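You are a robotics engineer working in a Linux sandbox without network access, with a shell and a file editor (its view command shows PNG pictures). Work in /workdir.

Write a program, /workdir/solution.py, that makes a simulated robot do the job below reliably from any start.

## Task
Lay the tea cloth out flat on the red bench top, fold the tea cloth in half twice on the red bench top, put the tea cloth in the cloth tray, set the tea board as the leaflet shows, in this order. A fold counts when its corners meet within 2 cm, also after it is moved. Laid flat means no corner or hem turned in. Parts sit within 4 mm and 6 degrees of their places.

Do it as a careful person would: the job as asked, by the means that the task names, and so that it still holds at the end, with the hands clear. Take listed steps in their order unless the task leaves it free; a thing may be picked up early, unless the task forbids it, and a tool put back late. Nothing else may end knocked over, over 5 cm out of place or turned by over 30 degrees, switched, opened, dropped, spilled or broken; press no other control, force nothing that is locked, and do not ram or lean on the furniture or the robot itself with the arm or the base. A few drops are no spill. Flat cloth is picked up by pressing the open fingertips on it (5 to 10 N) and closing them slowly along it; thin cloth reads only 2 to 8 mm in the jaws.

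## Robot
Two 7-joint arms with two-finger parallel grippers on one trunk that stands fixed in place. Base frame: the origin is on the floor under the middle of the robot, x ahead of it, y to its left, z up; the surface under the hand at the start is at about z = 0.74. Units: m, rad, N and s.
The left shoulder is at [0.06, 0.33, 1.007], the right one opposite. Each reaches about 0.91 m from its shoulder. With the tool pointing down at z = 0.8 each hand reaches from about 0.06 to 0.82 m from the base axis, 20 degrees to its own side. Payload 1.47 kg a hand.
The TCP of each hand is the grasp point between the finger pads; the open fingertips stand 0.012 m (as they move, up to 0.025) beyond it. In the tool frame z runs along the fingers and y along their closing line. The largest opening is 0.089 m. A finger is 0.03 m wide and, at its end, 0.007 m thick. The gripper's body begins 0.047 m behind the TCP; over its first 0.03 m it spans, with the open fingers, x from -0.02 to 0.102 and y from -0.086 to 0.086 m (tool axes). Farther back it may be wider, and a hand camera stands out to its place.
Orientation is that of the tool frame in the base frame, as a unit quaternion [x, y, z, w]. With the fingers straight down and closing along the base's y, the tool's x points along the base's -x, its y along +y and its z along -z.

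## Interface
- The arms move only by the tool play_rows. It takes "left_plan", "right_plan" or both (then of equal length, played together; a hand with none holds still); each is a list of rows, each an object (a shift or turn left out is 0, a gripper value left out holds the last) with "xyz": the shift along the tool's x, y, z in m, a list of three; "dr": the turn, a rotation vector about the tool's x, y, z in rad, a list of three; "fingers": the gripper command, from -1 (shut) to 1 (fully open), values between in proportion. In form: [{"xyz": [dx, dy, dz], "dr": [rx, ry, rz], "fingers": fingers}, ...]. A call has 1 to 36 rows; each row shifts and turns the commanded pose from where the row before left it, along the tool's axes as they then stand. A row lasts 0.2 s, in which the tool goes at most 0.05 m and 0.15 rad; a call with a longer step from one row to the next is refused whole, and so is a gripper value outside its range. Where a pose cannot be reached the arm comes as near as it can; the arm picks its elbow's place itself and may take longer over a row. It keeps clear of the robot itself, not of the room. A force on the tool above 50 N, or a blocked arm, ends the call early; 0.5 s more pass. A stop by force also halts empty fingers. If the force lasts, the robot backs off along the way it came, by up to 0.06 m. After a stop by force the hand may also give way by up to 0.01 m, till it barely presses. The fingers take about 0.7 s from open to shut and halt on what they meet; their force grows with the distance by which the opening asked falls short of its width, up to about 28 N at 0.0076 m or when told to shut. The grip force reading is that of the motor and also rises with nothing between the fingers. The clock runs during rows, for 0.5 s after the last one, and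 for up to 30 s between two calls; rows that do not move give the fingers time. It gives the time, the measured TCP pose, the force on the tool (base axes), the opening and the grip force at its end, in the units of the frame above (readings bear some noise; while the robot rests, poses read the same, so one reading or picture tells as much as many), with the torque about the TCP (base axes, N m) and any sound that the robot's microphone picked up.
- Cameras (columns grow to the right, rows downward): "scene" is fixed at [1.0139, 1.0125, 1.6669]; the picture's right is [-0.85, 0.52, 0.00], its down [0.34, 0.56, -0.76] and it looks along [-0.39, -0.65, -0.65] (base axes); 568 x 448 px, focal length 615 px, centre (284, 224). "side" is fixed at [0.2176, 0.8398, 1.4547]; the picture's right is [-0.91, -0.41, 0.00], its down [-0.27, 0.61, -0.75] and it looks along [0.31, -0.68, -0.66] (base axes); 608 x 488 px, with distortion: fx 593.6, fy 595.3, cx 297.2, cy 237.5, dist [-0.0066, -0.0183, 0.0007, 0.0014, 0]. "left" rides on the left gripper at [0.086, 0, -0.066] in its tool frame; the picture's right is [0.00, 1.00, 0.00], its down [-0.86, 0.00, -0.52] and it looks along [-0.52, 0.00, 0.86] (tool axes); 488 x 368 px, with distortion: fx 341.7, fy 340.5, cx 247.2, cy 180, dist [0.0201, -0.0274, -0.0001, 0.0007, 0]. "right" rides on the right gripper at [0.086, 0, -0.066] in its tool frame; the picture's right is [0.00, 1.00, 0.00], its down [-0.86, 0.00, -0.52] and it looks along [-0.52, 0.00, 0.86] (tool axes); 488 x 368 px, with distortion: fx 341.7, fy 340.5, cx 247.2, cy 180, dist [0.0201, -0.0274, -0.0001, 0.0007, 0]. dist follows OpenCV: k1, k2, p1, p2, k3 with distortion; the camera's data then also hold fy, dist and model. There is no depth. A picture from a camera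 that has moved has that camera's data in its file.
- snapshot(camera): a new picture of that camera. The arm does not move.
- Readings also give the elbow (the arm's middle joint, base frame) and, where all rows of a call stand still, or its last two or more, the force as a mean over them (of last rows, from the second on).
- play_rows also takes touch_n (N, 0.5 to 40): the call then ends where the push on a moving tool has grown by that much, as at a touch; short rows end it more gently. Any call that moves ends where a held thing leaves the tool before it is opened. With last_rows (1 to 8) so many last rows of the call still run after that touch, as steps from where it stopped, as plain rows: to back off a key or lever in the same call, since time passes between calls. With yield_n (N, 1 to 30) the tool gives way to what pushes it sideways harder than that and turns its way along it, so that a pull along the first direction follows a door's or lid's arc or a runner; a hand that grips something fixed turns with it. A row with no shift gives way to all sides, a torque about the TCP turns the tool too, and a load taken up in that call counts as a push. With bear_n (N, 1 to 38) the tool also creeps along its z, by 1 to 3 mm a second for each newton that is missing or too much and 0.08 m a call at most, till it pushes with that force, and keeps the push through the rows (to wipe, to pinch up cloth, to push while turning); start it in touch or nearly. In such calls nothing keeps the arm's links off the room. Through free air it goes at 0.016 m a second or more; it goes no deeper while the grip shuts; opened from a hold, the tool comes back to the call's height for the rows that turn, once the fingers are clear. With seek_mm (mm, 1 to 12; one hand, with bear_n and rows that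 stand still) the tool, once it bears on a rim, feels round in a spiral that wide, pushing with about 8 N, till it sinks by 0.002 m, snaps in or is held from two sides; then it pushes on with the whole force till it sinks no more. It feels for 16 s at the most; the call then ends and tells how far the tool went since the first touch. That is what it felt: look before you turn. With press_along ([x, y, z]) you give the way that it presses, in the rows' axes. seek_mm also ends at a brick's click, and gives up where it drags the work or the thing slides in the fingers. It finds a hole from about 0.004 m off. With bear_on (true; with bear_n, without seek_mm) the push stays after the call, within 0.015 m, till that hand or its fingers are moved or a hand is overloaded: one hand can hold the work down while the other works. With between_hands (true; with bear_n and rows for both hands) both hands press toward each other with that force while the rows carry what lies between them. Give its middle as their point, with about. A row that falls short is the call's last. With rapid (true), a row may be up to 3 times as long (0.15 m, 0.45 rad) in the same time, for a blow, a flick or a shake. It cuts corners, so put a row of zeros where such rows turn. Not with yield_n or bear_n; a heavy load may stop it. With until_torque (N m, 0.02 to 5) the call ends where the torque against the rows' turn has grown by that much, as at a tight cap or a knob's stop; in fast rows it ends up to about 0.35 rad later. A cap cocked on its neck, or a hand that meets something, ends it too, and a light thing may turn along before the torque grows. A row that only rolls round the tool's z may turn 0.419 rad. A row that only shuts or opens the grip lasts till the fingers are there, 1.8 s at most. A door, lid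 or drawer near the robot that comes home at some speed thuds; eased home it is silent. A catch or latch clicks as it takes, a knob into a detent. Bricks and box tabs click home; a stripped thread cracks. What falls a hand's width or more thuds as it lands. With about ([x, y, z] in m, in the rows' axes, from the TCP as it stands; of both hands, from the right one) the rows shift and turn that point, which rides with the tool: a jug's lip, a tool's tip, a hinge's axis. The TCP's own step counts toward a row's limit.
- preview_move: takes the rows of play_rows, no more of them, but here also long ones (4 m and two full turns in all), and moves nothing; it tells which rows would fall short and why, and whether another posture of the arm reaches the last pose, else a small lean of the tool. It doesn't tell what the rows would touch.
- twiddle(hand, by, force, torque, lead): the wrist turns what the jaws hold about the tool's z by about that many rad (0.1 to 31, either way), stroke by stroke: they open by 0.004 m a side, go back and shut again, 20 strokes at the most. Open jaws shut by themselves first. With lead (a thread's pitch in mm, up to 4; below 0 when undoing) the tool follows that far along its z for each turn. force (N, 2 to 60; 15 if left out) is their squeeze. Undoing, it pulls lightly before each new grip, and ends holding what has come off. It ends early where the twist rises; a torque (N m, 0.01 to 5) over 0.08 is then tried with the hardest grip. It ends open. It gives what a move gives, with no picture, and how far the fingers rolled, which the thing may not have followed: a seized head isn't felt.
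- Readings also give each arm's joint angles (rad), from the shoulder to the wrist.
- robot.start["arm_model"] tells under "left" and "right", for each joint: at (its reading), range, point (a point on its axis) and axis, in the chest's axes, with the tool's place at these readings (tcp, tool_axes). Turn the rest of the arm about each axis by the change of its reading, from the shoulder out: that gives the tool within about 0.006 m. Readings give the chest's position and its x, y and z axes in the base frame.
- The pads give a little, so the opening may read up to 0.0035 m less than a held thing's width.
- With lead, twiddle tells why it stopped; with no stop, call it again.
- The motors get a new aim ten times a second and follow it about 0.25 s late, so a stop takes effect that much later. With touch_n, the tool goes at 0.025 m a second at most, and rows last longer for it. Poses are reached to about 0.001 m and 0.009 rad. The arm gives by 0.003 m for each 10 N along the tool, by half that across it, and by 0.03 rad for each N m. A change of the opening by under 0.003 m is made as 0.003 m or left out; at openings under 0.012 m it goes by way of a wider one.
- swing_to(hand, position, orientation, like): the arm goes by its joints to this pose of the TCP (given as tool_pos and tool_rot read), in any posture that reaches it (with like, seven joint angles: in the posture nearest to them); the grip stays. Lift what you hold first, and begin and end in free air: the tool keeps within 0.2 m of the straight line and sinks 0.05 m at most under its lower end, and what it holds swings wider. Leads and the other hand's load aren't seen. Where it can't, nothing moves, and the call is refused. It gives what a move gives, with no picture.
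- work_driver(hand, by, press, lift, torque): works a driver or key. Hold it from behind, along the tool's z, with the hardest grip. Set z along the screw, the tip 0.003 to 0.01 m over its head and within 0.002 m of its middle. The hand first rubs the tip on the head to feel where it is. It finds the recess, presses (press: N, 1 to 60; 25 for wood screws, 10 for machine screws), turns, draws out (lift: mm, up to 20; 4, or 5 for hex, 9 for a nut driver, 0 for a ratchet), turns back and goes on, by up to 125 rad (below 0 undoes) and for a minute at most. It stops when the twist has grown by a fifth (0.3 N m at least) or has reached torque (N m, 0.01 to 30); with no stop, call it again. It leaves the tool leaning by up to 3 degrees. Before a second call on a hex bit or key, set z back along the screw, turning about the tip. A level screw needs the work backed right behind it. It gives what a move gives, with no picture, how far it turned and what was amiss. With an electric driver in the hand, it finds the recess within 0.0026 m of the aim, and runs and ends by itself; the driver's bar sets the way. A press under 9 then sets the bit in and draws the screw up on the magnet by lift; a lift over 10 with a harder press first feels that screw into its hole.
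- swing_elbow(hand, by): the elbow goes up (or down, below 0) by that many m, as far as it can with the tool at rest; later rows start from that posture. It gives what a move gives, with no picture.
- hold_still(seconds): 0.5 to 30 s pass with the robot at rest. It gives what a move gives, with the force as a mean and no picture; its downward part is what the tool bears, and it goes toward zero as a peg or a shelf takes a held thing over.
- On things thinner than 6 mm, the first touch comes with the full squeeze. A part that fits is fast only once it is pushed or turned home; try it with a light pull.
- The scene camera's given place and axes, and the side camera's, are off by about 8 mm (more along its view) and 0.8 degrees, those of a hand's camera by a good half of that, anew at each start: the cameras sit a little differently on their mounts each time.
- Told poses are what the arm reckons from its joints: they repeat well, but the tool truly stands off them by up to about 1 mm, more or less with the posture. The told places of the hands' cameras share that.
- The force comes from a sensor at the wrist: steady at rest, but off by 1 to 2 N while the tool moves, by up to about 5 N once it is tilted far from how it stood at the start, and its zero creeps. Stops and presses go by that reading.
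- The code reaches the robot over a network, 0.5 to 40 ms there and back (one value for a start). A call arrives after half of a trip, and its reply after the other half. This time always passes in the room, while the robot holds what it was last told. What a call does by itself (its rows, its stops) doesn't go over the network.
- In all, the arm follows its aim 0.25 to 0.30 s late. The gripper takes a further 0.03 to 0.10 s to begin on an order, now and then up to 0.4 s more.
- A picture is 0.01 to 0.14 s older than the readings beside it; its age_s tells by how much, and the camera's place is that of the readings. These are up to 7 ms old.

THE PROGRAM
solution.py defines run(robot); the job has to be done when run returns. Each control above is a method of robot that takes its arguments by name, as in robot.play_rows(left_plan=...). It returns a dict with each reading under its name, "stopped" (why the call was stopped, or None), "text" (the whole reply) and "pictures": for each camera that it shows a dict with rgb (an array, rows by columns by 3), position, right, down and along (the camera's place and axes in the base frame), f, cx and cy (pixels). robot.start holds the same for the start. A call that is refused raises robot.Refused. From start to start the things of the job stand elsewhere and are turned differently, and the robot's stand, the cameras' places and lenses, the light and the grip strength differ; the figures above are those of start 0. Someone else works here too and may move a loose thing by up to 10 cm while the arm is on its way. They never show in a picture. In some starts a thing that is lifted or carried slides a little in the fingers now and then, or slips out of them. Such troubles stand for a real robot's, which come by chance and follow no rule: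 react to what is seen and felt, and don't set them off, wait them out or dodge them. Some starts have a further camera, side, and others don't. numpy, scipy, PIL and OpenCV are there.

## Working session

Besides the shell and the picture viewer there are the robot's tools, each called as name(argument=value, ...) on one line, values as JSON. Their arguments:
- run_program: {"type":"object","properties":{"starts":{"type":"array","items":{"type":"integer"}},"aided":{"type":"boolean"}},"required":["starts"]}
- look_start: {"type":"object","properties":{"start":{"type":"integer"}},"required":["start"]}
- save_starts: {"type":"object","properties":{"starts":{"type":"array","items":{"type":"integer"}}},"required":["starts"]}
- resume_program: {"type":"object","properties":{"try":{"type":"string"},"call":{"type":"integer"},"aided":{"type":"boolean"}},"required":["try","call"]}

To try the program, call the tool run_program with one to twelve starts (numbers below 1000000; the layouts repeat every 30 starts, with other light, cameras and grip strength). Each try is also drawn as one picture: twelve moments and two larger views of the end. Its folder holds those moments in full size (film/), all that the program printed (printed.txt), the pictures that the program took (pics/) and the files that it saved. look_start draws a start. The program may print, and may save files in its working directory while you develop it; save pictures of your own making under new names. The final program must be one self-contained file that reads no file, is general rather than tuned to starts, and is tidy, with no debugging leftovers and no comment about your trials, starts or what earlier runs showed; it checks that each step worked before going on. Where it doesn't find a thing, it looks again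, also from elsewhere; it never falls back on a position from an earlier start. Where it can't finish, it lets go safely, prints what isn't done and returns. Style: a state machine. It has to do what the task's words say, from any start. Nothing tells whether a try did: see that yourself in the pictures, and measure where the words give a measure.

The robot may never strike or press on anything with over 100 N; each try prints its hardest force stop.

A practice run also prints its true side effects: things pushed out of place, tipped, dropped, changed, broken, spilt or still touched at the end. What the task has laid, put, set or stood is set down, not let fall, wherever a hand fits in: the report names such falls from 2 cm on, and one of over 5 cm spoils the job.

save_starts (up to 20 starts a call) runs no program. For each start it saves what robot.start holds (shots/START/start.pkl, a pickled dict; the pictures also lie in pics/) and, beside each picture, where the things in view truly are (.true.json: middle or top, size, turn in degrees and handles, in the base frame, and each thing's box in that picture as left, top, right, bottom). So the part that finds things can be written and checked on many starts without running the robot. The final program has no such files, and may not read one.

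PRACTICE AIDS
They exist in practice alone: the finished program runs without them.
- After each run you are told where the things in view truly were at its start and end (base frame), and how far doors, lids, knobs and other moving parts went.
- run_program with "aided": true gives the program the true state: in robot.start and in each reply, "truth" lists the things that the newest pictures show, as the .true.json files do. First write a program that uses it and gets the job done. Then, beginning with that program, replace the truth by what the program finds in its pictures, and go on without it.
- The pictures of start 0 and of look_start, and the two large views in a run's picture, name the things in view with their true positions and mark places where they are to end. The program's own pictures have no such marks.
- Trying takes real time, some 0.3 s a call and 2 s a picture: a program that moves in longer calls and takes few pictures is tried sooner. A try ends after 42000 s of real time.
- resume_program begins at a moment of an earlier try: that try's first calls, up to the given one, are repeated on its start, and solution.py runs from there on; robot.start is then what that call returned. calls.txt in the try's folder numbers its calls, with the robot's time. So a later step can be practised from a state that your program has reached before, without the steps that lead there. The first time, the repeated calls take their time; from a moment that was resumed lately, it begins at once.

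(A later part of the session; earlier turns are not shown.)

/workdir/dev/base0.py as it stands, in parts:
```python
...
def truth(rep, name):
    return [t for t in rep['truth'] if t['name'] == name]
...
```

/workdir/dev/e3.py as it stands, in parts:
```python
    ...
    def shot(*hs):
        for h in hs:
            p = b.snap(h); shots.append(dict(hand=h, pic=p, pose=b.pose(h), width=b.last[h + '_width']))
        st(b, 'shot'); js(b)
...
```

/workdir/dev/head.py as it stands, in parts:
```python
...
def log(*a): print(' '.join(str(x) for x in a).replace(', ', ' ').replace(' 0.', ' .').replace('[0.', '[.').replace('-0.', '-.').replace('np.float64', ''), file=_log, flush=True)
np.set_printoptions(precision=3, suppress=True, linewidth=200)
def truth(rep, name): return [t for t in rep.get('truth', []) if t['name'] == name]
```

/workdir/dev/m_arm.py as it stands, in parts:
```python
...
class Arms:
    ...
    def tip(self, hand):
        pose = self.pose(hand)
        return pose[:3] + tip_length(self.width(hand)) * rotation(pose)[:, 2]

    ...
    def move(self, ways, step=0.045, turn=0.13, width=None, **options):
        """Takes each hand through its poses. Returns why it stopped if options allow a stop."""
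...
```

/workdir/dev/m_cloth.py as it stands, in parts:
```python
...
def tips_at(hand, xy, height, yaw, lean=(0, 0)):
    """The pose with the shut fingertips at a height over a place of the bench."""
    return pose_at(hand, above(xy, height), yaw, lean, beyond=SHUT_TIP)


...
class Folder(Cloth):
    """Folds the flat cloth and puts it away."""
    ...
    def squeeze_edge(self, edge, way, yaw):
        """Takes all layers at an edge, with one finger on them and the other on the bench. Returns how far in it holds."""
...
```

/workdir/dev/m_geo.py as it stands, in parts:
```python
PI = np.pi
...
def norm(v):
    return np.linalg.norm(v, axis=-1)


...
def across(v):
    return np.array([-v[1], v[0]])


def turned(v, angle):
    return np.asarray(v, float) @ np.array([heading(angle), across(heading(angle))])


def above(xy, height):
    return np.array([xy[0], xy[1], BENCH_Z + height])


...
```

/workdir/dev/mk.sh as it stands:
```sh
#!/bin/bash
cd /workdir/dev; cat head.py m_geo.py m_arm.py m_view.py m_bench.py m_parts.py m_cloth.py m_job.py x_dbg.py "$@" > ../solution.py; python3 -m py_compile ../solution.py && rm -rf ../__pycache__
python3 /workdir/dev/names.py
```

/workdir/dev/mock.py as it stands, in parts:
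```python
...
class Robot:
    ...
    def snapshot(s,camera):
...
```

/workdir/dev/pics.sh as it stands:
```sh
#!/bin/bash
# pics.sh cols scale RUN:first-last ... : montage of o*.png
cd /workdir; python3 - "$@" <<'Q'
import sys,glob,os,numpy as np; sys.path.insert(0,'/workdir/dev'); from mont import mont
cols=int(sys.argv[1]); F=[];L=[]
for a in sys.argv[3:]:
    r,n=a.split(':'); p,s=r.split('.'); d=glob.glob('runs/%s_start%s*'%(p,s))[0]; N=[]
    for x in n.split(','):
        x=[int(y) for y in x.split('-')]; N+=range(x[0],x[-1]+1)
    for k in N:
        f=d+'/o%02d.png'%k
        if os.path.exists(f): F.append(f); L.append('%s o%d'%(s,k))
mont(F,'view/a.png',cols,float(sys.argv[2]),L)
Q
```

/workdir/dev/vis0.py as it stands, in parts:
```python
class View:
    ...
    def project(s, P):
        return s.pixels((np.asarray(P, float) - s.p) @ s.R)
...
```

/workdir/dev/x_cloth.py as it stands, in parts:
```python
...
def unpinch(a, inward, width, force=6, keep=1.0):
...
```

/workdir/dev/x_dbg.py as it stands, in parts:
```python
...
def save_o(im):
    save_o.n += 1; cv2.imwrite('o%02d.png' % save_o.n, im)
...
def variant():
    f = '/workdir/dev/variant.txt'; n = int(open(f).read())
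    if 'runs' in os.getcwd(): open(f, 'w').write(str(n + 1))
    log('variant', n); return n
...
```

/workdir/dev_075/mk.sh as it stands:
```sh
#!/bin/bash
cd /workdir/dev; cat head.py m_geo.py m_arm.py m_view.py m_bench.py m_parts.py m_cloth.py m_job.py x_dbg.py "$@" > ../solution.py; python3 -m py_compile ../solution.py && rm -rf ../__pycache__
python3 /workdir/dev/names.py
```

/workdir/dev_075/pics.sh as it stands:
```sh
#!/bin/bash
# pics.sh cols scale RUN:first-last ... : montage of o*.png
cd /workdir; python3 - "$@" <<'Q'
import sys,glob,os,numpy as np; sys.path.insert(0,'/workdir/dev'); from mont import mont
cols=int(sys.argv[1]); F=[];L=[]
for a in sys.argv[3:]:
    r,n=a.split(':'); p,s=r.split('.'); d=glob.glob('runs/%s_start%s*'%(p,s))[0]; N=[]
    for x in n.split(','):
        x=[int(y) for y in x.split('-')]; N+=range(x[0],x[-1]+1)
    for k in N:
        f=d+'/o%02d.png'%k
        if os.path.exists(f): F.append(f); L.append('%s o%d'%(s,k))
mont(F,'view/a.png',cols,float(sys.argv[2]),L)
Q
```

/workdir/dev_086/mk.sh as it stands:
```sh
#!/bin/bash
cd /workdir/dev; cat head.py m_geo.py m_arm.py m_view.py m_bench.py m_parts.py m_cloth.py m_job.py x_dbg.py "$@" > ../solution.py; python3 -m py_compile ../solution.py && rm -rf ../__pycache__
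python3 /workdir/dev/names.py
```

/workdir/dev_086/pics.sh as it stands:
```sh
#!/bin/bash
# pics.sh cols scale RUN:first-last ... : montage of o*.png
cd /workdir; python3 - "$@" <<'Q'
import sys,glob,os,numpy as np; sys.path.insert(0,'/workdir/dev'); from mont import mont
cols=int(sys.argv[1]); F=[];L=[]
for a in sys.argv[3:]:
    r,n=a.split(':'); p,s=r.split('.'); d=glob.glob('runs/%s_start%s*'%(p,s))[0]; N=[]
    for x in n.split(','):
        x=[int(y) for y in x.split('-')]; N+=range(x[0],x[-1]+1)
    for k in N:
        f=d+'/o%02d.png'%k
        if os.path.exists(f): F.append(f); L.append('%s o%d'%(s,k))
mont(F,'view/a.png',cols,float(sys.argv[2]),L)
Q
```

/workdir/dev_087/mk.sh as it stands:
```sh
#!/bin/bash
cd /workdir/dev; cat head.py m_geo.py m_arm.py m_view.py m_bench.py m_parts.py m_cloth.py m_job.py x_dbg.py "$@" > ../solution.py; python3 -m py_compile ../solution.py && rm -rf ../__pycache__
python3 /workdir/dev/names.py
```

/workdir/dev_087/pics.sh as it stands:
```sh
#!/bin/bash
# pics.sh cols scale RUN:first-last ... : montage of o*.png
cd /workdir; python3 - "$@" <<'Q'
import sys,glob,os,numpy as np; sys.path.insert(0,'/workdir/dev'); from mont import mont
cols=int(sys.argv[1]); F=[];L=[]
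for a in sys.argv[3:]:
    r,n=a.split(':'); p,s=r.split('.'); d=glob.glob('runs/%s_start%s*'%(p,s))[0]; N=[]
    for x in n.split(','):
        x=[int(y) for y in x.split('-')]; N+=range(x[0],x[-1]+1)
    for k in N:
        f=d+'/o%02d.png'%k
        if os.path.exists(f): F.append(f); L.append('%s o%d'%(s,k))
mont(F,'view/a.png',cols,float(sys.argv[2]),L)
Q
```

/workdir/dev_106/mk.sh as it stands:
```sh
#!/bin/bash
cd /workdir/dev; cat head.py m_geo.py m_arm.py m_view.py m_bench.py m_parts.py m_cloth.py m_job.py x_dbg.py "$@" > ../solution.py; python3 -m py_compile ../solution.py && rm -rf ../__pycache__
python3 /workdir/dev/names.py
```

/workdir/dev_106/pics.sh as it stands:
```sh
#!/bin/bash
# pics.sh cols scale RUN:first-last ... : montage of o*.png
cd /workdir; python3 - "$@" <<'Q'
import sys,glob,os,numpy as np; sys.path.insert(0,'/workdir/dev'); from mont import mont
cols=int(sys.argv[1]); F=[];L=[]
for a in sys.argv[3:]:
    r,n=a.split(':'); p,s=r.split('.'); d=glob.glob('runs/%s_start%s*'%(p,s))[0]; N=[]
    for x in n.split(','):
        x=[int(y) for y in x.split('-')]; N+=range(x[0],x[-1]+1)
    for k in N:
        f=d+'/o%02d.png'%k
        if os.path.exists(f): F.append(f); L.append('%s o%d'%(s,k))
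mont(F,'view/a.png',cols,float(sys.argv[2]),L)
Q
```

```bash
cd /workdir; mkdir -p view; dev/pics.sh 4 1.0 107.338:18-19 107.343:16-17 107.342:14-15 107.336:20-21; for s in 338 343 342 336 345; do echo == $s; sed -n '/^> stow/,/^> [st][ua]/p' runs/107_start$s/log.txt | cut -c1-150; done
```

```text
== 338
> stow call 341 t 643.2 wall 1184
  o18 sides [145 147 146 145] area .249 cuts [2 1 2 2] dent 2 true (0.26 array([5 5 4 7]) array([2 6]))
      max2d 5 max3d 7 [[-2 0 5] [3 1 6] [-1 1 7] [1 -2 1]] top .764
   shut | l [.441 .036 .742] w0.0077 
   edge | l [.438 .038 .754] w0.0077 
   in tray | l [.681 .33  .757] w0.0067 
> judge_tray call 357 t 678.1 wall 1326
  o19 sides [148 149 146 147] area .254 cuts [7 1 5 2] dent 2 true (0.26 array([ 6  5 12 21]) array([17  9]))
      max2d 21 max3d 21 [[0 -5 10] [0 0 10] [-2 12 11] [3 -8 6]] top .769
> survey call 361 t 683.0 wall 1330
== 343
> stow call 420 t 768.3 wall 1332
  o16 sides [145 146 146 145] area .249 cuts [6 3 2 1] dent 2 true (0.27 array([5 3 2 5]) array([3 3]))
      max2d 4 max3d 5 [[-2 1 3] [1 0 4] [-1 -1 5] [2 0 1]] top .759
   shut | l [.44  .073 .745] w0.0073 
   edge | l [.439 .076 .755] w0.0065 
   in tray | l [.677 .522 .759] w0.0065 
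> judge_tray call 437 t 807.2 wall 1462
  o17 sides [156 153 144 144] area .260 cuts [17  0  4 -3] dent 11 true (0.26 array([21  6  5 31]) array([10 26]))
      max2d 30 max3d 31 [[-1 1 8] [-1 7 8] [-5 10 9] [7 -18 6]] top .769
> survey call 441 t 812.0 wall 1466
== 342
> stow call 393 t 682.3 wall 1197
  o14 sides [148 147 146 147] area .252 cuts [3 4 4 5] dent 2 true (0.27 array([ 5  8  9 12]) array([7 7]))
      max2d 8 max3d 12 [[-3 0 5] [5 1 6] [-1 -4 11] [0 2 1]] top .758
   shut | l [.446 .067 .743] w0.0074 
   edge | l [.444 .068 .756] w0.0074 
   in tray | l [.693 .658 .755] w0.0062 
> judge_tray call 410 t 722.2 wall 1354
  o15 sides [143 151 148 145] area .251 cuts [ 5  3  3 -3] dent 2 true (0.25 array([ 5  6 13 19]) array([19  6]))
      max2d 17 max3d 19 [[-4 -5 10] [0 0 10] [6 9 17] [-3 -3 6]] top .773
straighten left [-1.356 -.185  .672] [.42  .581 1.08 ]
> survey call 415 t 729.4 wall 1359
== 336
> stow call 463 t 906.0 wall 1596
  o20 sides [144 146 145 145] area .246 cuts [3 3 5 2] dent 1 true (0.27 array([2 6 5 7]) array([6 6]))
      max2d 6 max3d 7 [[-3 0 3] [3 1 5] [1 -3 6] [-2 1 1]] top .758
   shut | l [.511 .027 .743] w0.0065 
   edge | l [.508 .028 .753] w0.0065 
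   in tray | l [.81  .624 .758] w0.0061 
> judge_tray call 480 t 948.6 wall 1755
  o21 sides [147 151 142 138] area .245 cuts [6 1 1 4] dent 4 true (0.25 array([ 6  4  4 11]) array([ 6 10]))
      max2d 10 max3d 11 [[-1 1 22] [2 4 21] [4 1 21] [-4 -4 24]] top .774
> take_up call 484 t 954.6 wall 1760
== 345
> stow call 440 t 830.2 wall 1409
  o16 sides [145 146 146 144] area .247 cuts [4 2 3 0] dent 1 true (0.26 array([2 7 5 5]) array([5 6]))
      max2d 6 max3d 7 [[-3 1 2] [4 0 5] [-1 -2 6] [-1 0 1]] top .757
   shut | l [.389 .077 .743] w0.0079 
   edge | l [.387 .079 .755] w0.0079 
   in tray | l [.521 .586 .755] w0.0069 
> judge_tray call 457 t 869.6 wall 1552
  o17 sides [145 149 147 147] area .253 cuts [2 3 2 2] dent 1 true (0.26 array([4 5 4 6]) array([6 7]))
      max2d 6 max3d 7 [[-3 -1 7] [0 3 9] [2 0 11] [0 -3 6]] top .762
straighten left [-1.326 -.178  .648] [.42  .58  1.081]
> survey call 462 t 876.2 wall 1557
```

View /workdir/view/a.png

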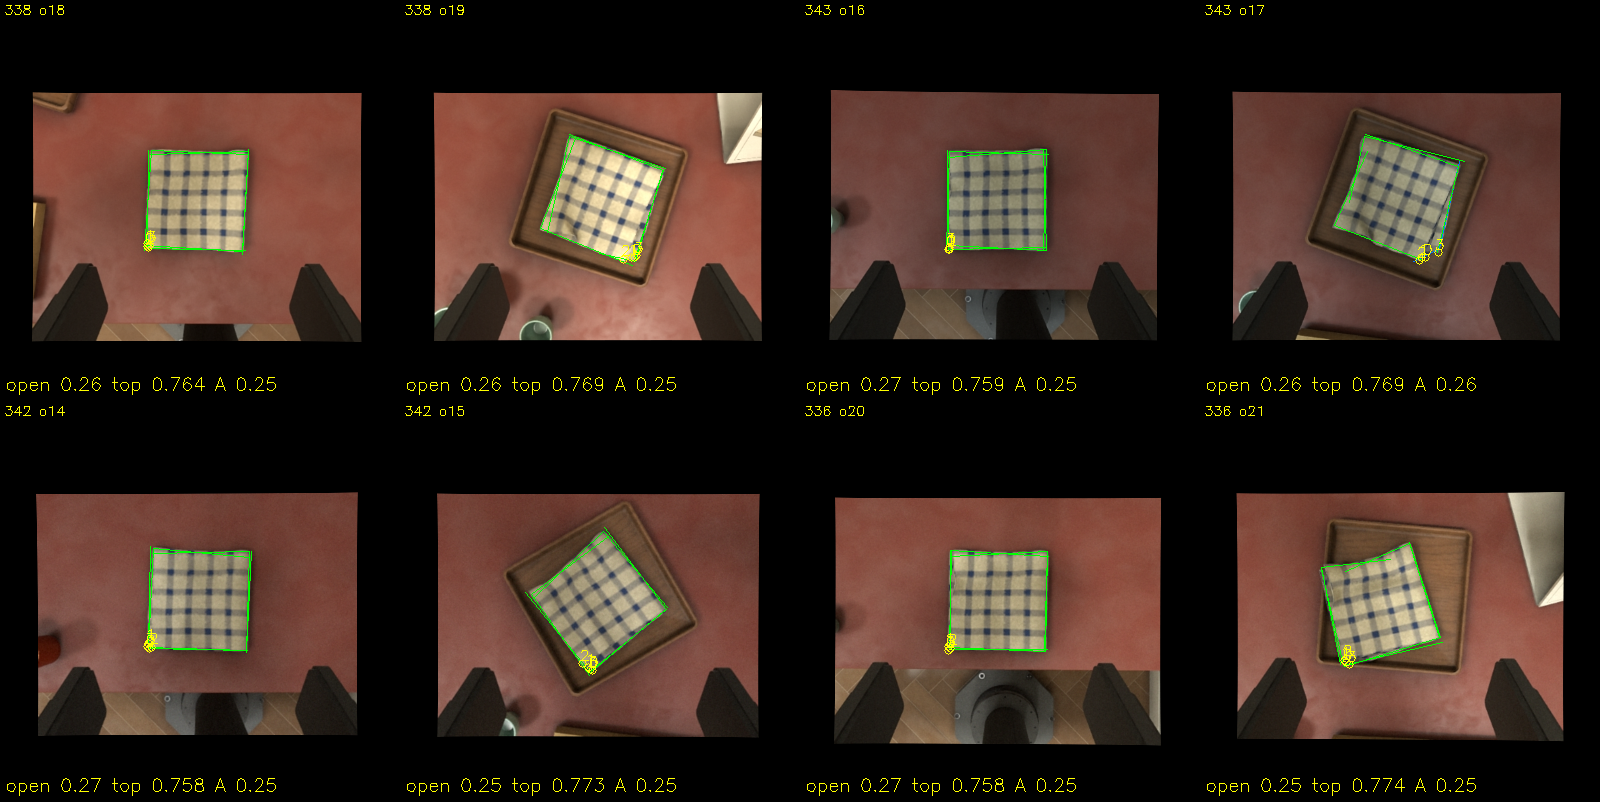

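```bash
cd /workdir/dev; cat > e43.py <<'Q'
STOP_AT, RESUME, CAP, CORNER_SHOTS, RESUMED_STOP, STOP_DONE = (), {}, 300, False, ('take_up', 'survey'), 3
VARIANTS = [dict(), dict()]
def rel(a, tag, yaw):
    a.shot = a.robot.snapshot(camera='scene'); t = truth(a.shot, 'tea cloth')
    if not t: return log(tag, 'not seen')
    C = np.array(t[0]['own_corners']); rel.order = rel.__dict__.get('order', np.argsort(C[:, 2])); C = C[rel.order]
    L = np.c_[turned(C[:, :2] - C[:, :2].mean(0), -yaw), C[:, 2] - .74]
    log(tag, 'max %.0f' % (1000 * norm(C[:, None] - C[None]).max()), np.round(1000 * L).astype(int).tolist(), 'from tip', np.round(1000 * turned(C[:, :2].mean(0) - a.tip('left')[:2], -yaw)).astype(int))
    p = a.shot['pictures']['scene']; v = View(p, 0); c = v.project(above(C[:, :2].mean(0) + turned([.075, -.075], yaw), .02)).astype(int)
    c = c.clip([70, 56], [498, 392]); save_o(cv2.resize(p['rgb'][c[1] - 56:c[1] + 56, c[0] - 70:c[0] + 70, ::-1], (400, 320), interpolation=cv2.INTER_CUBIC))
def stow(self, edge, places, yaws):
    V = dict(off=0.0, high=0.06, stops=(0.3, 0.24, 0.18, 0.12, 0.06)); V.update(VARIANTS[variant() % len(VARIANTS)]); log(V)
    arms = self.arms
    ways = np.c_[np.cos(yaws), np.sin(yaws)]
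    edge = edge + V['off'] * across(ways[0])
    arms.move({"left": tips_at("left", edge, 0.14, yaws[0] + PI / 2)})
    rel(arms, 'before', yaws[0])
    depth = self.squeeze_edge(edge, -ways[0], yaws[0] + PI / 2)
    rel(arms, 'held', yaws[0])
    spots = places + ((arms.tip("left")[:2] - places[0]) @ ways[0]) * ways + V['off'] * ways[:, ::-1] * [-1, 1]
    to_go = np.r_[np.cumsum(norm(np.diff(spots, axis=0))[::-1])[::-1], 0]
    heights = np.interp(to_go, [0, 0.03, 0.08, 0.2, 0.28], [0.016, 0.04, V['high'], V['high'], 0.02])
    poses = [tips_at("left", spot, height, yaw + PI / 2, -0.1 * way) for spot, height, yaw, way in zip(spots, heights, yaws, ways)]
    k = 1
    for s in V['stops'] + (0,):
        j = int(np.argmin(abs(to_go - s)))
        if j >= k: arms.move({"left": poses[k:j + 1]}, step=0.02); rel(arms, 'togo %.2f yaw %.2f' % (to_go[j], yaws[j]), yaws[j]); k = j + 1
    self.unpinch(["left"], depth + 0.004, 1, 0.009)
    rel(arms, 'free', yaws[-1])
Folder.stow = stow
Q
echo 0 > variant.txt; cd ..; dev/mk.sh e43.py
```

```text
(no output)
```

resume_program(try="107_start343", call=420, aided=true)

```text
start 343: the program ran to its end; ended at 811 s after 34 calls; force stops 0; side effects: none; picture: runs/108_start343/film.png
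truly, at the start (base frame, m): tea cloth middle [0.564, 0.229, 0.761], its own corners [[0.541, 0.318, 0.745], [0.512, 0.222, 0.741], [0.513, 0.144, 0.741], [0.665, 0.235, 0.741]], 24% lying open; red bench top top [0.675, 0.18, 0.74], turned -90.0 degrees; tray top [0.665, 0.487, 0.745], turned -110.0 degrees; tea board middle [0.383, 0.517, 0.751], turned -97.0 degrees; brewing pot middle [0.597, -0.224, 0.771], turned 108.0 degrees; leaf caddy middle [0.502, -0.236, 0.772], turned 156.0 degrees; tasting cup middle [0.384, -0.251, 0.759], turned 108.0 degrees; tasting cup middle [0.385, 0.134, 0.759], turned 40.0 degrees; tasting cup middle [0.623, -0.047, 0.759], turned 145.0 degrees; tasting cup middle [0.391, -0.031, 0.759], turned -81.0 degrees; tea strainer middle [0.49, -0.115, 0.762], turned 145.0 degrees; pot lid middle [0.386, -0.117, 0.755], turned 97.0 degrees; cloth tray middle [0.665, 0.487, 0.749], turned -110.0 degrees; leaflet middle [0.825, -0.027, 0.873], turned -103.0 degrees
truly, at the end (base frame, m): tea cloth middle [0.66, 0.475, 0.75], its own corners [[0.57, 0.434, 0.748], [0.571, 0.436, 0.749], [0.571, 0.437, 0.751], [0.572, 0.434, 0.746]], 26% lying open; red bench top top [0.675, 0.18, 0.74], turned -90.0 degrees; tray top [0.666, 0.489, 0.745], turned -110.0 degrees; tea board middle [0.383, 0.517, 0.751], turned -97.0 degrees; brewing pot middle [0.582, -0.28, 0.771], turned 80.0 degrees; leaf caddy middle [0.501, -0.34, 0.772], turned 143.0 degrees; tasting cup middle [0.405, -0.341, 0.759], turned 108.0 degrees; tasting cup middle [0.519, 0.68, 0.759], turned 108.0 degrees; tasting cup middle [0.38, 0.32, 0.759], turned -175.0 degrees; tasting cup middle [0.379, 0.72, 0.759], turned 15.0 degrees; tea strainer middle [0.661,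 -0.34, 0.762], turned 117.0 degrees; pot lid middle [0.341, -0.4, 0.755], turned 49.0 degrees; cloth tray middle [0.666, 0.489, 0.749], turned -110.0 degrees
```

```bash
cd /workdir; cat runs/108_*/log.txt | cut -c1-170; dev/pics.sh 4 1.0 108.343:2-13
```

```text
clock 21:32:00
restored /workdir/runs/107_start343/state768.3.pkl 768.3
> stow call 420 t 768.3 wall 964
  o1 sides [144 147 146 146] area .250 cuts [6 4 2 1] dent 2 true (0.27 array([5 3 2 5]) array([3 3]))
      max2d 4 max3d 5 [[-2 1 3] [1 0 4] [-1 -1 5] [2 0 1]] top .759
variant 0
{'off': .0 'high': .06 'stops': (0.3 .24 .18 .12 .06)}
before max 5 [[2 0 1] [-2 1 3] [1 0 4] [-1 -1 5]] from tip [-145   72]
   shut | l [.441 .075 .743] w0.0073 
   edge | l [.439 .076 .754] w0.0067 
held max 7 [[3 0 1] [-2 1 3] [0 0 4] [-2 -2 5]] from tip [-113   77]
togo .31 yaw .85 max 6 [[3 0 1] [-2 1 3] [0 0 4] [-1 -1 5]] from tip [-113   75]
togo .23 yaw 1.00 max 6 [[3 0 1] [-1 1 3] [0 0 4] [-2 -1 5]] from tip [-103   75]
togo .19 yaw 1.06 max 6 [[3 0 1] [-2 0 3] [1 0 4] [-2 -1 5]] from tip [-90  78]
togo .12 yaw 1.15 max 6 [[3 0 1] [-1 1 3] [1 0 4] [-2 -1 5]] from tip [-91  78]
togo .06 yaw 1.20 max 8 [[0 -1 3] [-1 0 6] [0 0 9] [1 1 11]] from tip [-107   73]
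togo .00 yaw 1.23 max 6 [[-1 -1 6] [-1 0 8] [1 0 9] [1 1 11]] from tip [-117   72]
free max 6 [[-1 -1 6] [-2 1 8] [1 0 9] [2 1 11]] from tip [-141   72]
> judge_tray call 450 t 806.9 wall 1089
  o11 sides [141 152 149 144] area .250 cuts [4 2 3 0] dent 2 true (0.26 array([3 2 2 6]) array([4 4]))
      max2d 3 max3d 6 [[-1 -1 8] [0 1 9] [0 2 11] [1 -1 6]] top .765
> survey call 454 t 811.5 wall 1091
```

View /workdir/view/a.png

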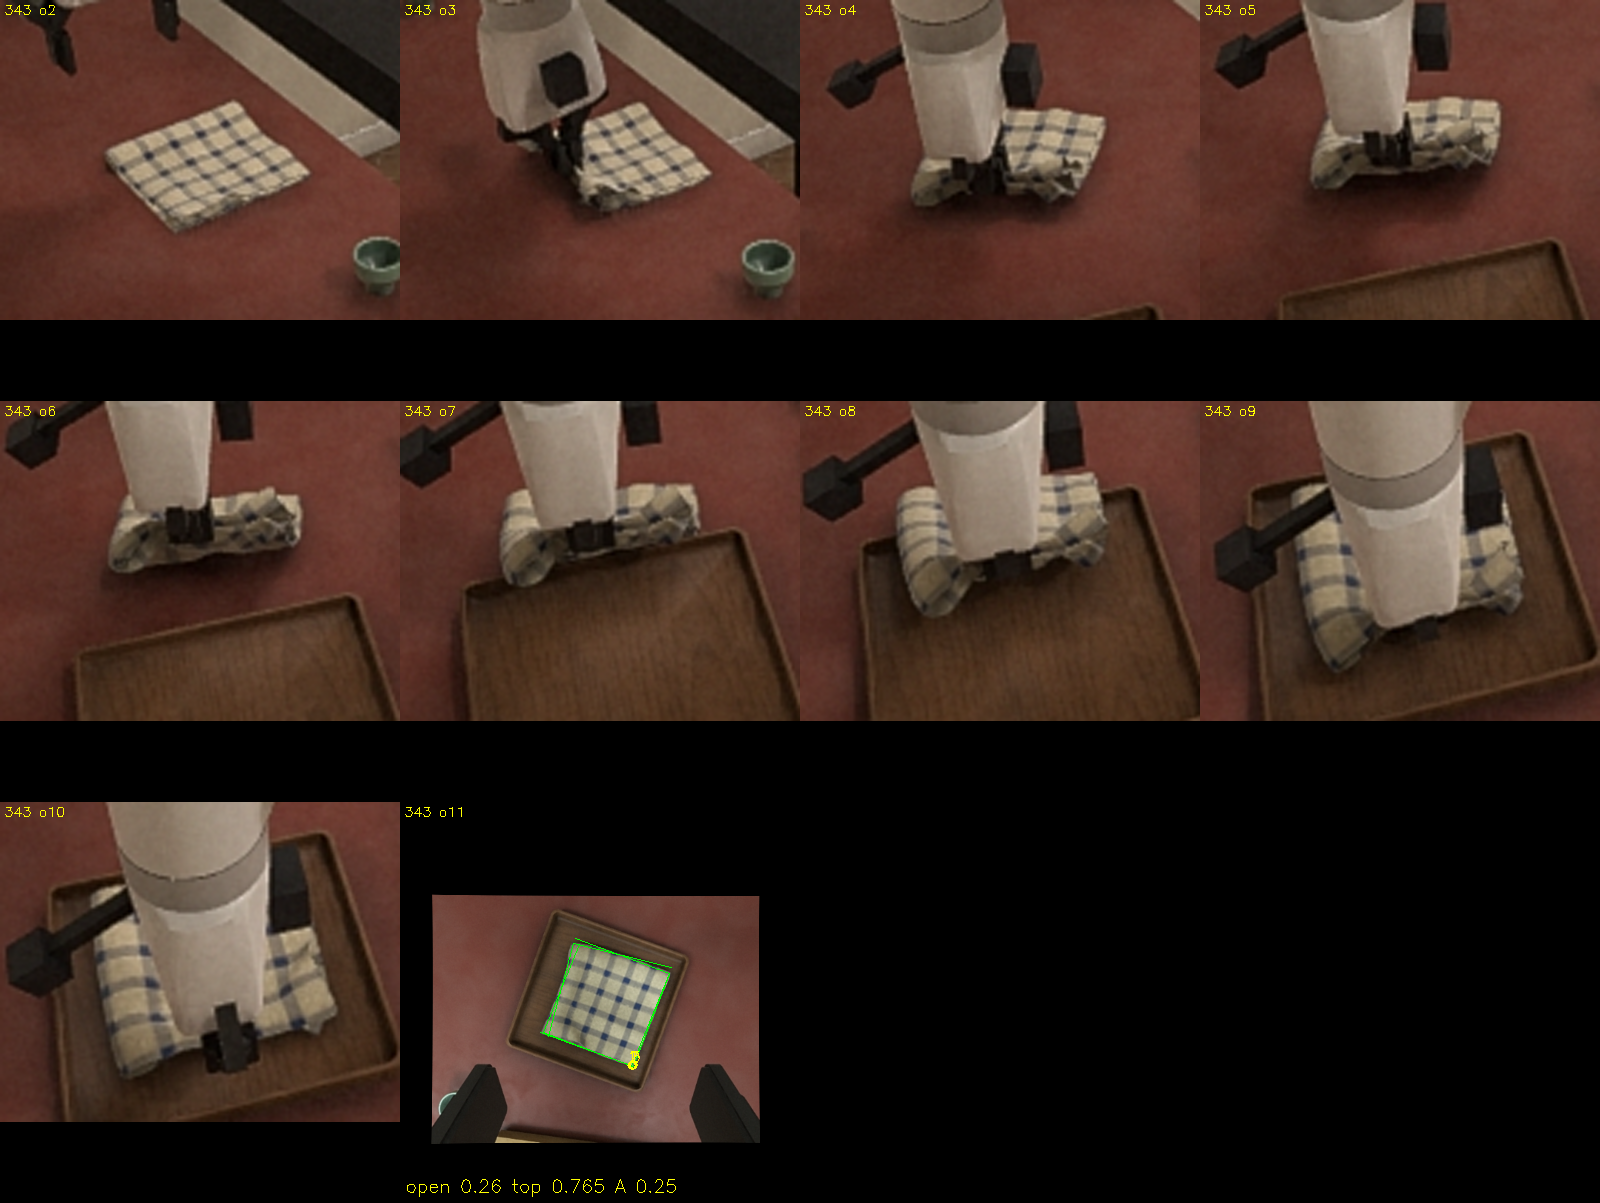

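```bash
cd /workdir/dev; sed -i 's/^VARIANTS = .*/VARIANTS = [dict(stops=())]/' e43.py; cd ..; dev/mk.sh e43.py; cat > dev/sl.sh <<'Q'
#!/bin/bash
# sl.sh PREFIX... : short stow log
cd /workdir; for p in "$@"; do for d in runs/${p}_*; do echo "== $d"; grep -E "^\{|^held|^togo|^free|edge \||TROUBLE|Error|^press|^open" $d/log.txt | cut -c1-150; tail -4 $d/log.txt | grep sides | sed 's/true.*//'; done; done
Q
chmod +x dev/sl.sh
```

```text
(no output)
```

resume_program(try="107_start343", call=420, aided=true)

```text
start 343: the program ran to its end; ended at 812 s after 25 calls; force stops 0; side effects: none; picture: runs/109_start343/film.png
truly, at the start (base frame, m): tea cloth middle [0.564, 0.229, 0.761], its own corners [[0.541, 0.318, 0.745], [0.512, 0.222, 0.741], [0.513, 0.144, 0.741], [0.665, 0.235, 0.741]], 24% lying open; red bench top top [0.675, 0.18, 0.74], turned -90.0 degrees; tray top [0.665, 0.487, 0.745], turned -110.0 degrees; tea board middle [0.383, 0.517, 0.751], turned -97.0 degrees; brewing pot middle [0.597, -0.224, 0.771], turned 108.0 degrees; leaf caddy middle [0.502, -0.236, 0.772], turned 156.0 degrees; tasting cup middle [0.384, -0.251, 0.759], turned 108.0 degrees; tasting cup middle [0.385, 0.134, 0.759], turned 40.0 degrees; tasting cup middle [0.623, -0.047, 0.759], turned 145.0 degrees; tasting cup middle [0.391, -0.031, 0.759], turned -81.0 degrees; tea strainer middle [0.49, -0.115, 0.762], turned 145.0 degrees; pot lid middle [0.386, -0.117, 0.755], turned 97.0 degrees; cloth tray middle [0.665, 0.487, 0.749], turned -110.0 degrees; leaflet middle [0.825, -0.027, 0.873], turned -103.0 degrees
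truly, at the end (base frame, m): tea cloth middle [0.659, 0.48, 0.75], its own corners [[0.566, 0.441, 0.748], [0.567, 0.444, 0.749], [0.568, 0.449, 0.751], [0.569, 0.442, 0.746]], 26% lying open; red bench top top [0.675, 0.18, 0.74], turned -90.0 degrees; tray top [0.665, 0.489, 0.745], turned -110.0 degrees; tea board middle [0.383, 0.517, 0.751], turned -97.0 degrees; brewing pot middle [0.582, -0.28, 0.771], turned 80.0 degrees; leaf caddy middle [0.501, -0.34, 0.772], turned 143.0 degrees; tasting cup middle [0.405, -0.341, 0.759], turned 108.0 degrees; tasting cup middle [0.519, 0.68, 0.759], turned 108.0 degrees; tasting cup middle [0.38, 0.32, 0.759], turned -175.0 degrees; tasting cup middle [0.379, 0.72, 0.759], turned 15.0 degrees; tea strainer middle [0.661, -0.34, 0.762], turned 117.0 degrees; pot lid middle [0.341, -0.4, 0.755], turned 49.0 degrees; cloth tray middle [0.665, 0.489, 0.749], turned -110.0 degrees
```

resume_program(try="107_start338", call=341, aided=true)

```text
start 338: the program ran to its end; ended at 698 s after 32 calls; force stops 0; side effects: none; picture: runs/110_start338/film.png
truly, at the start (base frame, m): tea cloth middle [0.501, 0.036, 0.759], its own corners [[0.471, 0.122, 0.746], [0.45, 0.027, 0.741], [0.454, -0.044, 0.741], [0.579, 0.053, 0.741]], 21% lying open; red bench top top [0.625, 0.03, 0.74], turned -90.0 degrees; tray top [0.669, 0.295, 0.745], turned -107.0 degrees; tea board middle [0.349, 0.399, 0.751], turned -97.0 degrees; brewing pot middle [0.374, -0.094, 0.771], turned 120.0 degrees; leaf caddy middle [0.332, -0.394, 0.772], turned 180.0 degrees; tasting cup middle [0.463, -0.182, 0.759], turned -103.0 degrees; tasting cup middle [0.66, -0.232, 0.759], turned 76.0 degrees; tasting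 cup middle [0.59, -0.337, 0.759], turned 146.0 degrees; tasting cup middle [0.279, -0.298, 0.759], turned 82.0 degrees; tea strainer middle [0.574, -0.449, 0.762], turned 20.0 degrees; pot lid middle [0.448, -0.303, 0.755], turned -93.0 degrees; cloth tray middle [0.669, 0.295, 0.749], turned -107.0 degrees
truly, at the end (base frame, m): tea cloth middle [0.663, 0.287, 0.75], its own corners [[0.573, 0.24, 0.75], [0.574, 0.245, 0.75], [0.571, 0.26, 0.75], [0.577, 0.239, 0.746]], 26% lying open; red bench top top [0.625, 0.03, 0.74], turned -90.0 degrees; tray top [0.671, 0.3, 0.745], turned -107.0 degrees; tea board middle [0.349, 0.399, 0.751], turned -97.0 degrees; brewing pot middle [0.502, 0.481, 0.771], turned -167.0 degrees; leaf caddy middle [0.332, -0.394, 0.772], turned 180.0 degrees; tasting cup middle [0.482, 0.381, 0.759], turned -44.0 degrees; tasting cup middle [0.66, -0.3, 0.759], turned 46.0 degrees; tasting cup middle [0.6, -0.387, 0.759], turned 150.0 degrees; tasting cup middle [0.279, -0.298, 0.759], turned 82.0 degrees; tea strainer middle [0.574, -0.449, 0.762], turned 20.0 degrees; pot lid middle [0.441, -0.379, 0.755], turned -107.0 degrees
```

```bash
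cd /workdir; dev/sl.sh 109 110; dev/pics.sh 5 0.8 109.343:2-6 110.338:2-6
```

```text
== runs/109_start343
{'off': .0 'high': .06 'stops': ()}
   edge | l [.439 .076 .755] w0.0073 
held max 6 [[2 0 1] [-3 1 3] [0 1 4] [0 -2 6]] from tip [-113   76]
togo .00 yaw 1.23 max 9 [[-2 -2 6] [-4 1 8] [1 0 9] [5 1 11]] from tip [-111   79]
free max 9 [[-1 -2 6] [-3 0 8] [0 0 9] [5 1 11]] from tip [-135   80]
  o6 sides [144 150 147 147] area .253 cuts [5 2 2 1] dent 1 
== runs/110_start338
{'off': .0 'high': .06 'stops': ()}
   edge | l [.439 .037 .753] w0.0099 
   edge | l [.432 .037 .753] w0.008 
held max 10 [[-1 -2 1] [-4 -1 6] [0 0 6] [5 3 7]] from tip [-112   71]
togo .00 yaw 1.23 max 23 [[-6 -5 6] [-6 -1 10] [-1 -1 11] [13 7 10]] from tip [-113   72]
free max 22 [[-6 -5 6] [-6 -1 10] [-1 -1 10] [12 7 10]] from tip [-137   72]
  o6 sides [150 149 146 148] area .256 cuts [10  1  2  1] dent 3 
```

View /workdir/view/a.png

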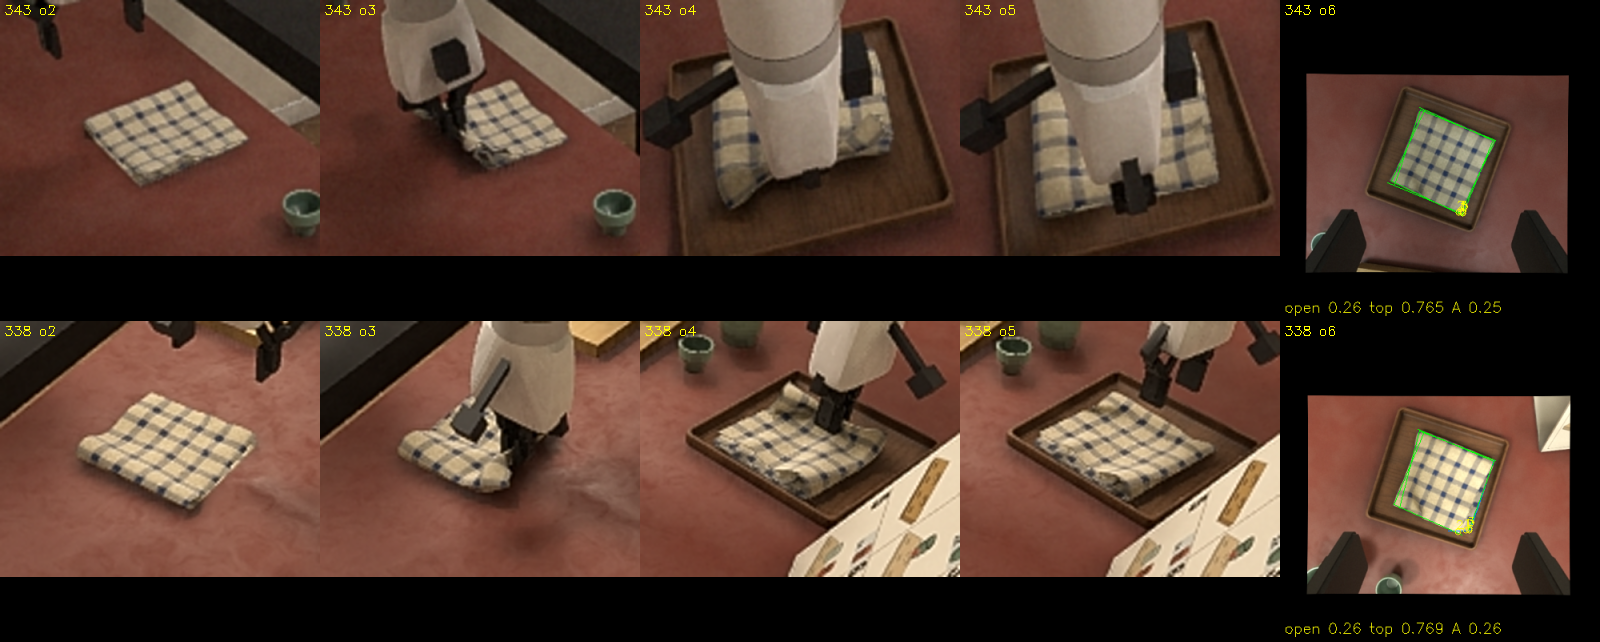

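```bash
cd /workdir/dev; sed -i 's/^VARIANTS = .*/VARIANTS = [dict(stops=(.3,.24,.18,.13,.09,.06,.03)), dict(stops=(), off=0.035), dict(stops=(), high=0.042)]/' e43.py; echo 0 > variant.txt; cd ..; dev/mk.sh e43.py
```

```text
(no output)
```

resume_program(try="107_start338", call=341, aided=true)

```text
start 338: the program ran to its end; ended at 687 s after 38 calls; force stops 0; side effects: none; picture: runs/111_start338/film.png
truly, at the start (base frame, m): tea cloth middle [0.501, 0.036, 0.759], its own corners [[0.471, 0.122, 0.746], [0.45, 0.027, 0.741], [0.454, -0.044, 0.741], [0.579, 0.053, 0.741]], 21% lying open; red bench top top [0.625, 0.03, 0.74], turned -90.0 degrees; tray top [0.669, 0.295, 0.745], turned -107.0 degrees; tea board middle [0.349, 0.399, 0.751], turned -97.0 degrees; brewing pot middle [0.374, -0.094, 0.771], turned 120.0 degrees; leaf caddy middle [0.332, -0.394, 0.772], turned 180.0 degrees; tasting cup middle [0.463, -0.182, 0.759], turned -103.0 degrees; tasting cup middle [0.66, -0.232, 0.759], turned 76.0 degrees; tasting cup middle [0.59, -0.337, 0.759], turned 146.0 degrees; tasting cup middle [0.279, -0.298, 0.759], turned 82.0 degrees; tea strainer middle [0.574, -0.449, 0.762], turned 20.0 degrees; pot lid middle [0.448, -0.303, 0.755], turned -93.0 degrees; cloth tray middle [0.669, 0.295, 0.749], turned -107.0 degrees
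truly, at the end (base frame, m): tea cloth middle [0.667, 0.293, 0.75], its own corners [[0.578, 0.245, 0.75], [0.578, 0.249, 0.75], [0.576, 0.262, 0.751], [0.582, 0.242, 0.746]], 26% lying open; red bench top top [0.625, 0.03, 0.74], turned -90.0 degrees; tray top [0.671, 0.299, 0.745], turned -107.0 degrees; tea board middle [0.349, 0.399, 0.751], turned -97.0 degrees; brewing pot middle [0.502, 0.481, 0.771], turned -167.0 degrees; leaf caddy middle [0.332, -0.394, 0.772], turned 180.0 degrees; tasting cup middle [0.482, 0.381, 0.759], turned -44.0 degrees; tasting cup middle [0.66, -0.3, 0.759], turned 46.0 degrees; tasting cup middle [0.6, -0.387, 0.759], turned 150.0 degrees; tasting cup middle [0.279, -0.298, 0.759], turned 82.0 degrees; tea strainer middle [0.574, -0.449, 0.762], turned 20.0 degrees; pot lid middle [0.441, -0.379, 0.755], turned -107.0 degrees
```

resume_program(try="107_start338", call=341, aided=true)

```text
start 338: the program ran to its end; ended at 711 s after 40 calls; force stops 0; side effects: none; picture: runs/112_start338/film.png
truly, at the start (base frame, m): tea cloth middle [0.501, 0.036, 0.759], its own corners [[0.471, 0.122, 0.746], [0.45, 0.027, 0.741], [0.454, -0.044, 0.741], [0.579, 0.053, 0.741]], 21% lying open; red bench top top [0.625, 0.03, 0.74], turned -90.0 degrees; tray top [0.669, 0.295, 0.745], turned -107.0 degrees; tea board middle [0.349, 0.399, 0.751], turned -97.0 degrees; brewing pot middle [0.374, -0.094, 0.771], turned 120.0 degrees; leaf caddy middle [0.332, -0.394, 0.772], turned 180.0 degrees; tasting cup middle [0.463, -0.182, 0.759], turned -103.0 degrees; tasting cup middle [0.66, -0.232, 0.759], turned 76.0 degrees; tasting cup middle [0.59, -0.337, 0.759], turned 146.0 degrees; tasting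 cup middle [0.279, -0.298, 0.759], turned 82.0 degrees; tea strainer middle [0.574, -0.449, 0.762], turned 20.0 degrees; pot lid middle [0.448, -0.303, 0.755], turned -93.0 degrees; cloth tray middle [0.669, 0.295, 0.749], turned -107.0 degrees
truly, at the end (base frame, m): tea cloth middle [0.66, 0.286, 0.75], its own corners [[0.569, 0.256, 0.748], [0.569, 0.26, 0.749], [0.567, 0.259, 0.75], [0.573, 0.226, 0.746]], 27% lying open; red bench top top [0.625, 0.03, 0.74], turned -90.0 degrees; tray top [0.67, 0.298, 0.745], turned -108.0 degrees; tea board middle [0.349, 0.399, 0.751], turned -97.0 degrees; brewing pot middle [0.502, 0.481, 0.771], turned -167.0 degrees; leaf caddy middle [0.332, -0.394, 0.772], turned 180.0 degrees; tasting cup middle [0.482, 0.381, 0.759], turned -44.0 degrees; tasting cup middle [0.66, -0.3, 0.759], turned 46.0 degrees; tasting cup middle [0.6, -0.387, 0.759], turned 150.0 degrees; tasting cup middle [0.279, -0.298, 0.759], turned 82.0 degrees; tea strainer middle [0.574, -0.449, 0.762], turned 20.0 degrees; pot lid middle [0.441, -0.379, 0.755], turned -107.0 degrees
```

resume_program(try="107_start338", call=341, aided=true)

```text
start 338: the program ran to its end; ended at 697 s after 32 calls; force stops 0; side effects: none; picture: runs/113_start338/film.png
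truly, at the start (base frame, m): tea cloth middle [0.501, 0.036, 0.759], its own corners [[0.471, 0.122, 0.746], [0.45, 0.027, 0.741], [0.454, -0.044, 0.741], [0.579, 0.053, 0.741]], 21% lying open; red bench top top [0.625, 0.03, 0.74], turned -90.0 degrees; tray top [0.669, 0.295, 0.745], turned -107.0 degrees; tea board middle [0.349, 0.399, 0.751], turned -97.0 degrees; brewing pot middle [0.374, -0.094, 0.771], turned 120.0 degrees; leaf caddy middle [0.332, -0.394, 0.772], turned 180.0 degrees; tasting cup middle [0.463, -0.182, 0.759], turned -103.0 degrees; tasting cup middle [0.66, -0.232, 0.759], turned 76.0 degrees; tasting cup middle [0.59, -0.337, 0.759], turned 146.0 degrees; tasting cup middle [0.279, -0.298, 0.759], turned 82.0 degrees; tea strainer middle [0.574, -0.449, 0.762], turned 20.0 degrees; pot lid middle [0.448, -0.303, 0.755], turned -93.0 degrees; cloth tray middle [0.669, 0.295, 0.749], turned -107.0 degrees
truly, at the end (base frame, m): tea cloth middle [0.662, 0.285, 0.75], its own corners [[0.573, 0.238, 0.75], [0.573, 0.243, 0.75], [0.572, 0.257, 0.751], [0.577, 0.236, 0.746]], 26% lying open; red bench top top [0.625, 0.03, 0.74], turned -90.0 degrees; tray top [0.67, 0.297, 0.745], turned -107.0 degrees; tea board middle [0.349, 0.399, 0.751], turned -97.0 degrees; brewing pot middle [0.502, 0.481, 0.771], turned -167.0 degrees; leaf caddy middle [0.332, -0.394, 0.772], turned 180.0 degrees; tasting cup middle [0.482, 0.381, 0.759], turned -44.0 degrees; tasting cup middle [0.66, -0.3, 0.759], turned 46.0 degrees; tasting cup middle [0.6, -0.387, 0.759], turned 150.0 degrees; tasting cup middle [0.279, -0.298, 0.759], turned 82.0 degrees; tea strainer middle [0.574, -0.449, 0.762], turned 20.0 degrees; pot lid middle [0.441, -0.379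, 0.755], turned -107.0 degrees
```

```bash
cd /workdir; dev/sl.sh 111 112 113; dev/pics.sh 6 0.66 111.338:2-13 112.338:3-5 113.338:3-5
```

```text
== runs/111_start338
{'off': .0 'high': .06 'stops': (0.3 .24 .18 .13 .09 .06 .03)}
   edge | l [.44  .038 .753] w0.0077 
held max 10 [[-1 -2 1] [-3 0 6] [0 1 6] [4 2 8]] from tip [-111   70]
togo .30 yaw .33 max 12 [[-2 -2 1] [-5 0 6] [0 0 6] [7 2 7]] from tip [-110   70]
togo .24 yaw .49 max 12 [[-2 -2 1] [-5 -1 5] [0 0 6] [7 3 7]] from tip [-102   70]
togo .18 yaw .63 max 11 [[-2 -3 1] [-4 -1 4] [-1 0 5] [6 3 6]] from tip [-84  72]
togo .13 yaw .73 max 15 [[-1 -3 1] [-5 -2 4] [-1 0 6] [7 5 10]] from tip [-99  65]
togo .10 yaw .81 max 21 [[-2 -4 7] [-5 -2 14] [-1 0 16] [8 6 22]] from tip [-105   63]
togo .06 yaw .91 max 23 [[-7 -7 6] [-4 0 13] [0 1 12] [11 7 11]] from tip [-92  75]
togo .03 yaw 1.07 max 21 [[-6 -6 6] [-4 -1 10] [0 1 11] [10 6 11]] from tip [-105   69]
togo .00 yaw 1.23 max 21 [[-6 -6 6] [-5 -1 10] [0 1 11] [11 6 11]] from tip [-114   68]
free max 21 [[-6 -6 6] [-4 -1 10] [-1 0 10] [11 6 11]] from tip [-137   69]
  o13 sides [147 150 146 147] area .254 cuts [8 1 3 1] dent 2 
== runs/112_start338
{'off': .035 'high': .06 'stops': ()}
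   edge | l [.439 .072 .753] w0.0093 
   edge | l [.434 .072 .753] w0.0093 
   edge | l [.445 .071 .754] w0.008 
held max 19 [[-10 -5 1] [0 1 6] [3 1 7] [7 3 7]] from tip [-112   48]
togo .00 yaw 1.23 max 34 [[-22 -11 6] [5 2 8] [9 3 9] [8 5 10]] from tip [-117   44]
free max 34 [[-22 -11 6] [5 2 8] [9 4 9] [7 5 10]] from tip [-139   42]
  o6 sides [163 149 154 145] area .270 cuts [12  0  4  0] dent 13 
== runs/113_start338
{'off': .0 'high': .042 'stops': ()}
   edge | l [.438 .036 .753] w0.0099 
   edge | l [.432 .037 .754] w0.0083 
held max 14 [[-2 -2 1] [-5 -1 6] [-1 0 6] [8 3 7]] from tip [-112   73]
togo .00 yaw 1.23 max 22 [[-6 -5 6] [-6 -1 10] [-1 0 10] [12 6 11]] from tip [-113   72]
free max 22 [[-6 -6 6] [-5 -1 10] [-1 1 10] [12 6 11]] from tip [-139   72]
  o6 sides [149 148 147 148] area .255 cuts [8 1 4 1] dent 2 
```

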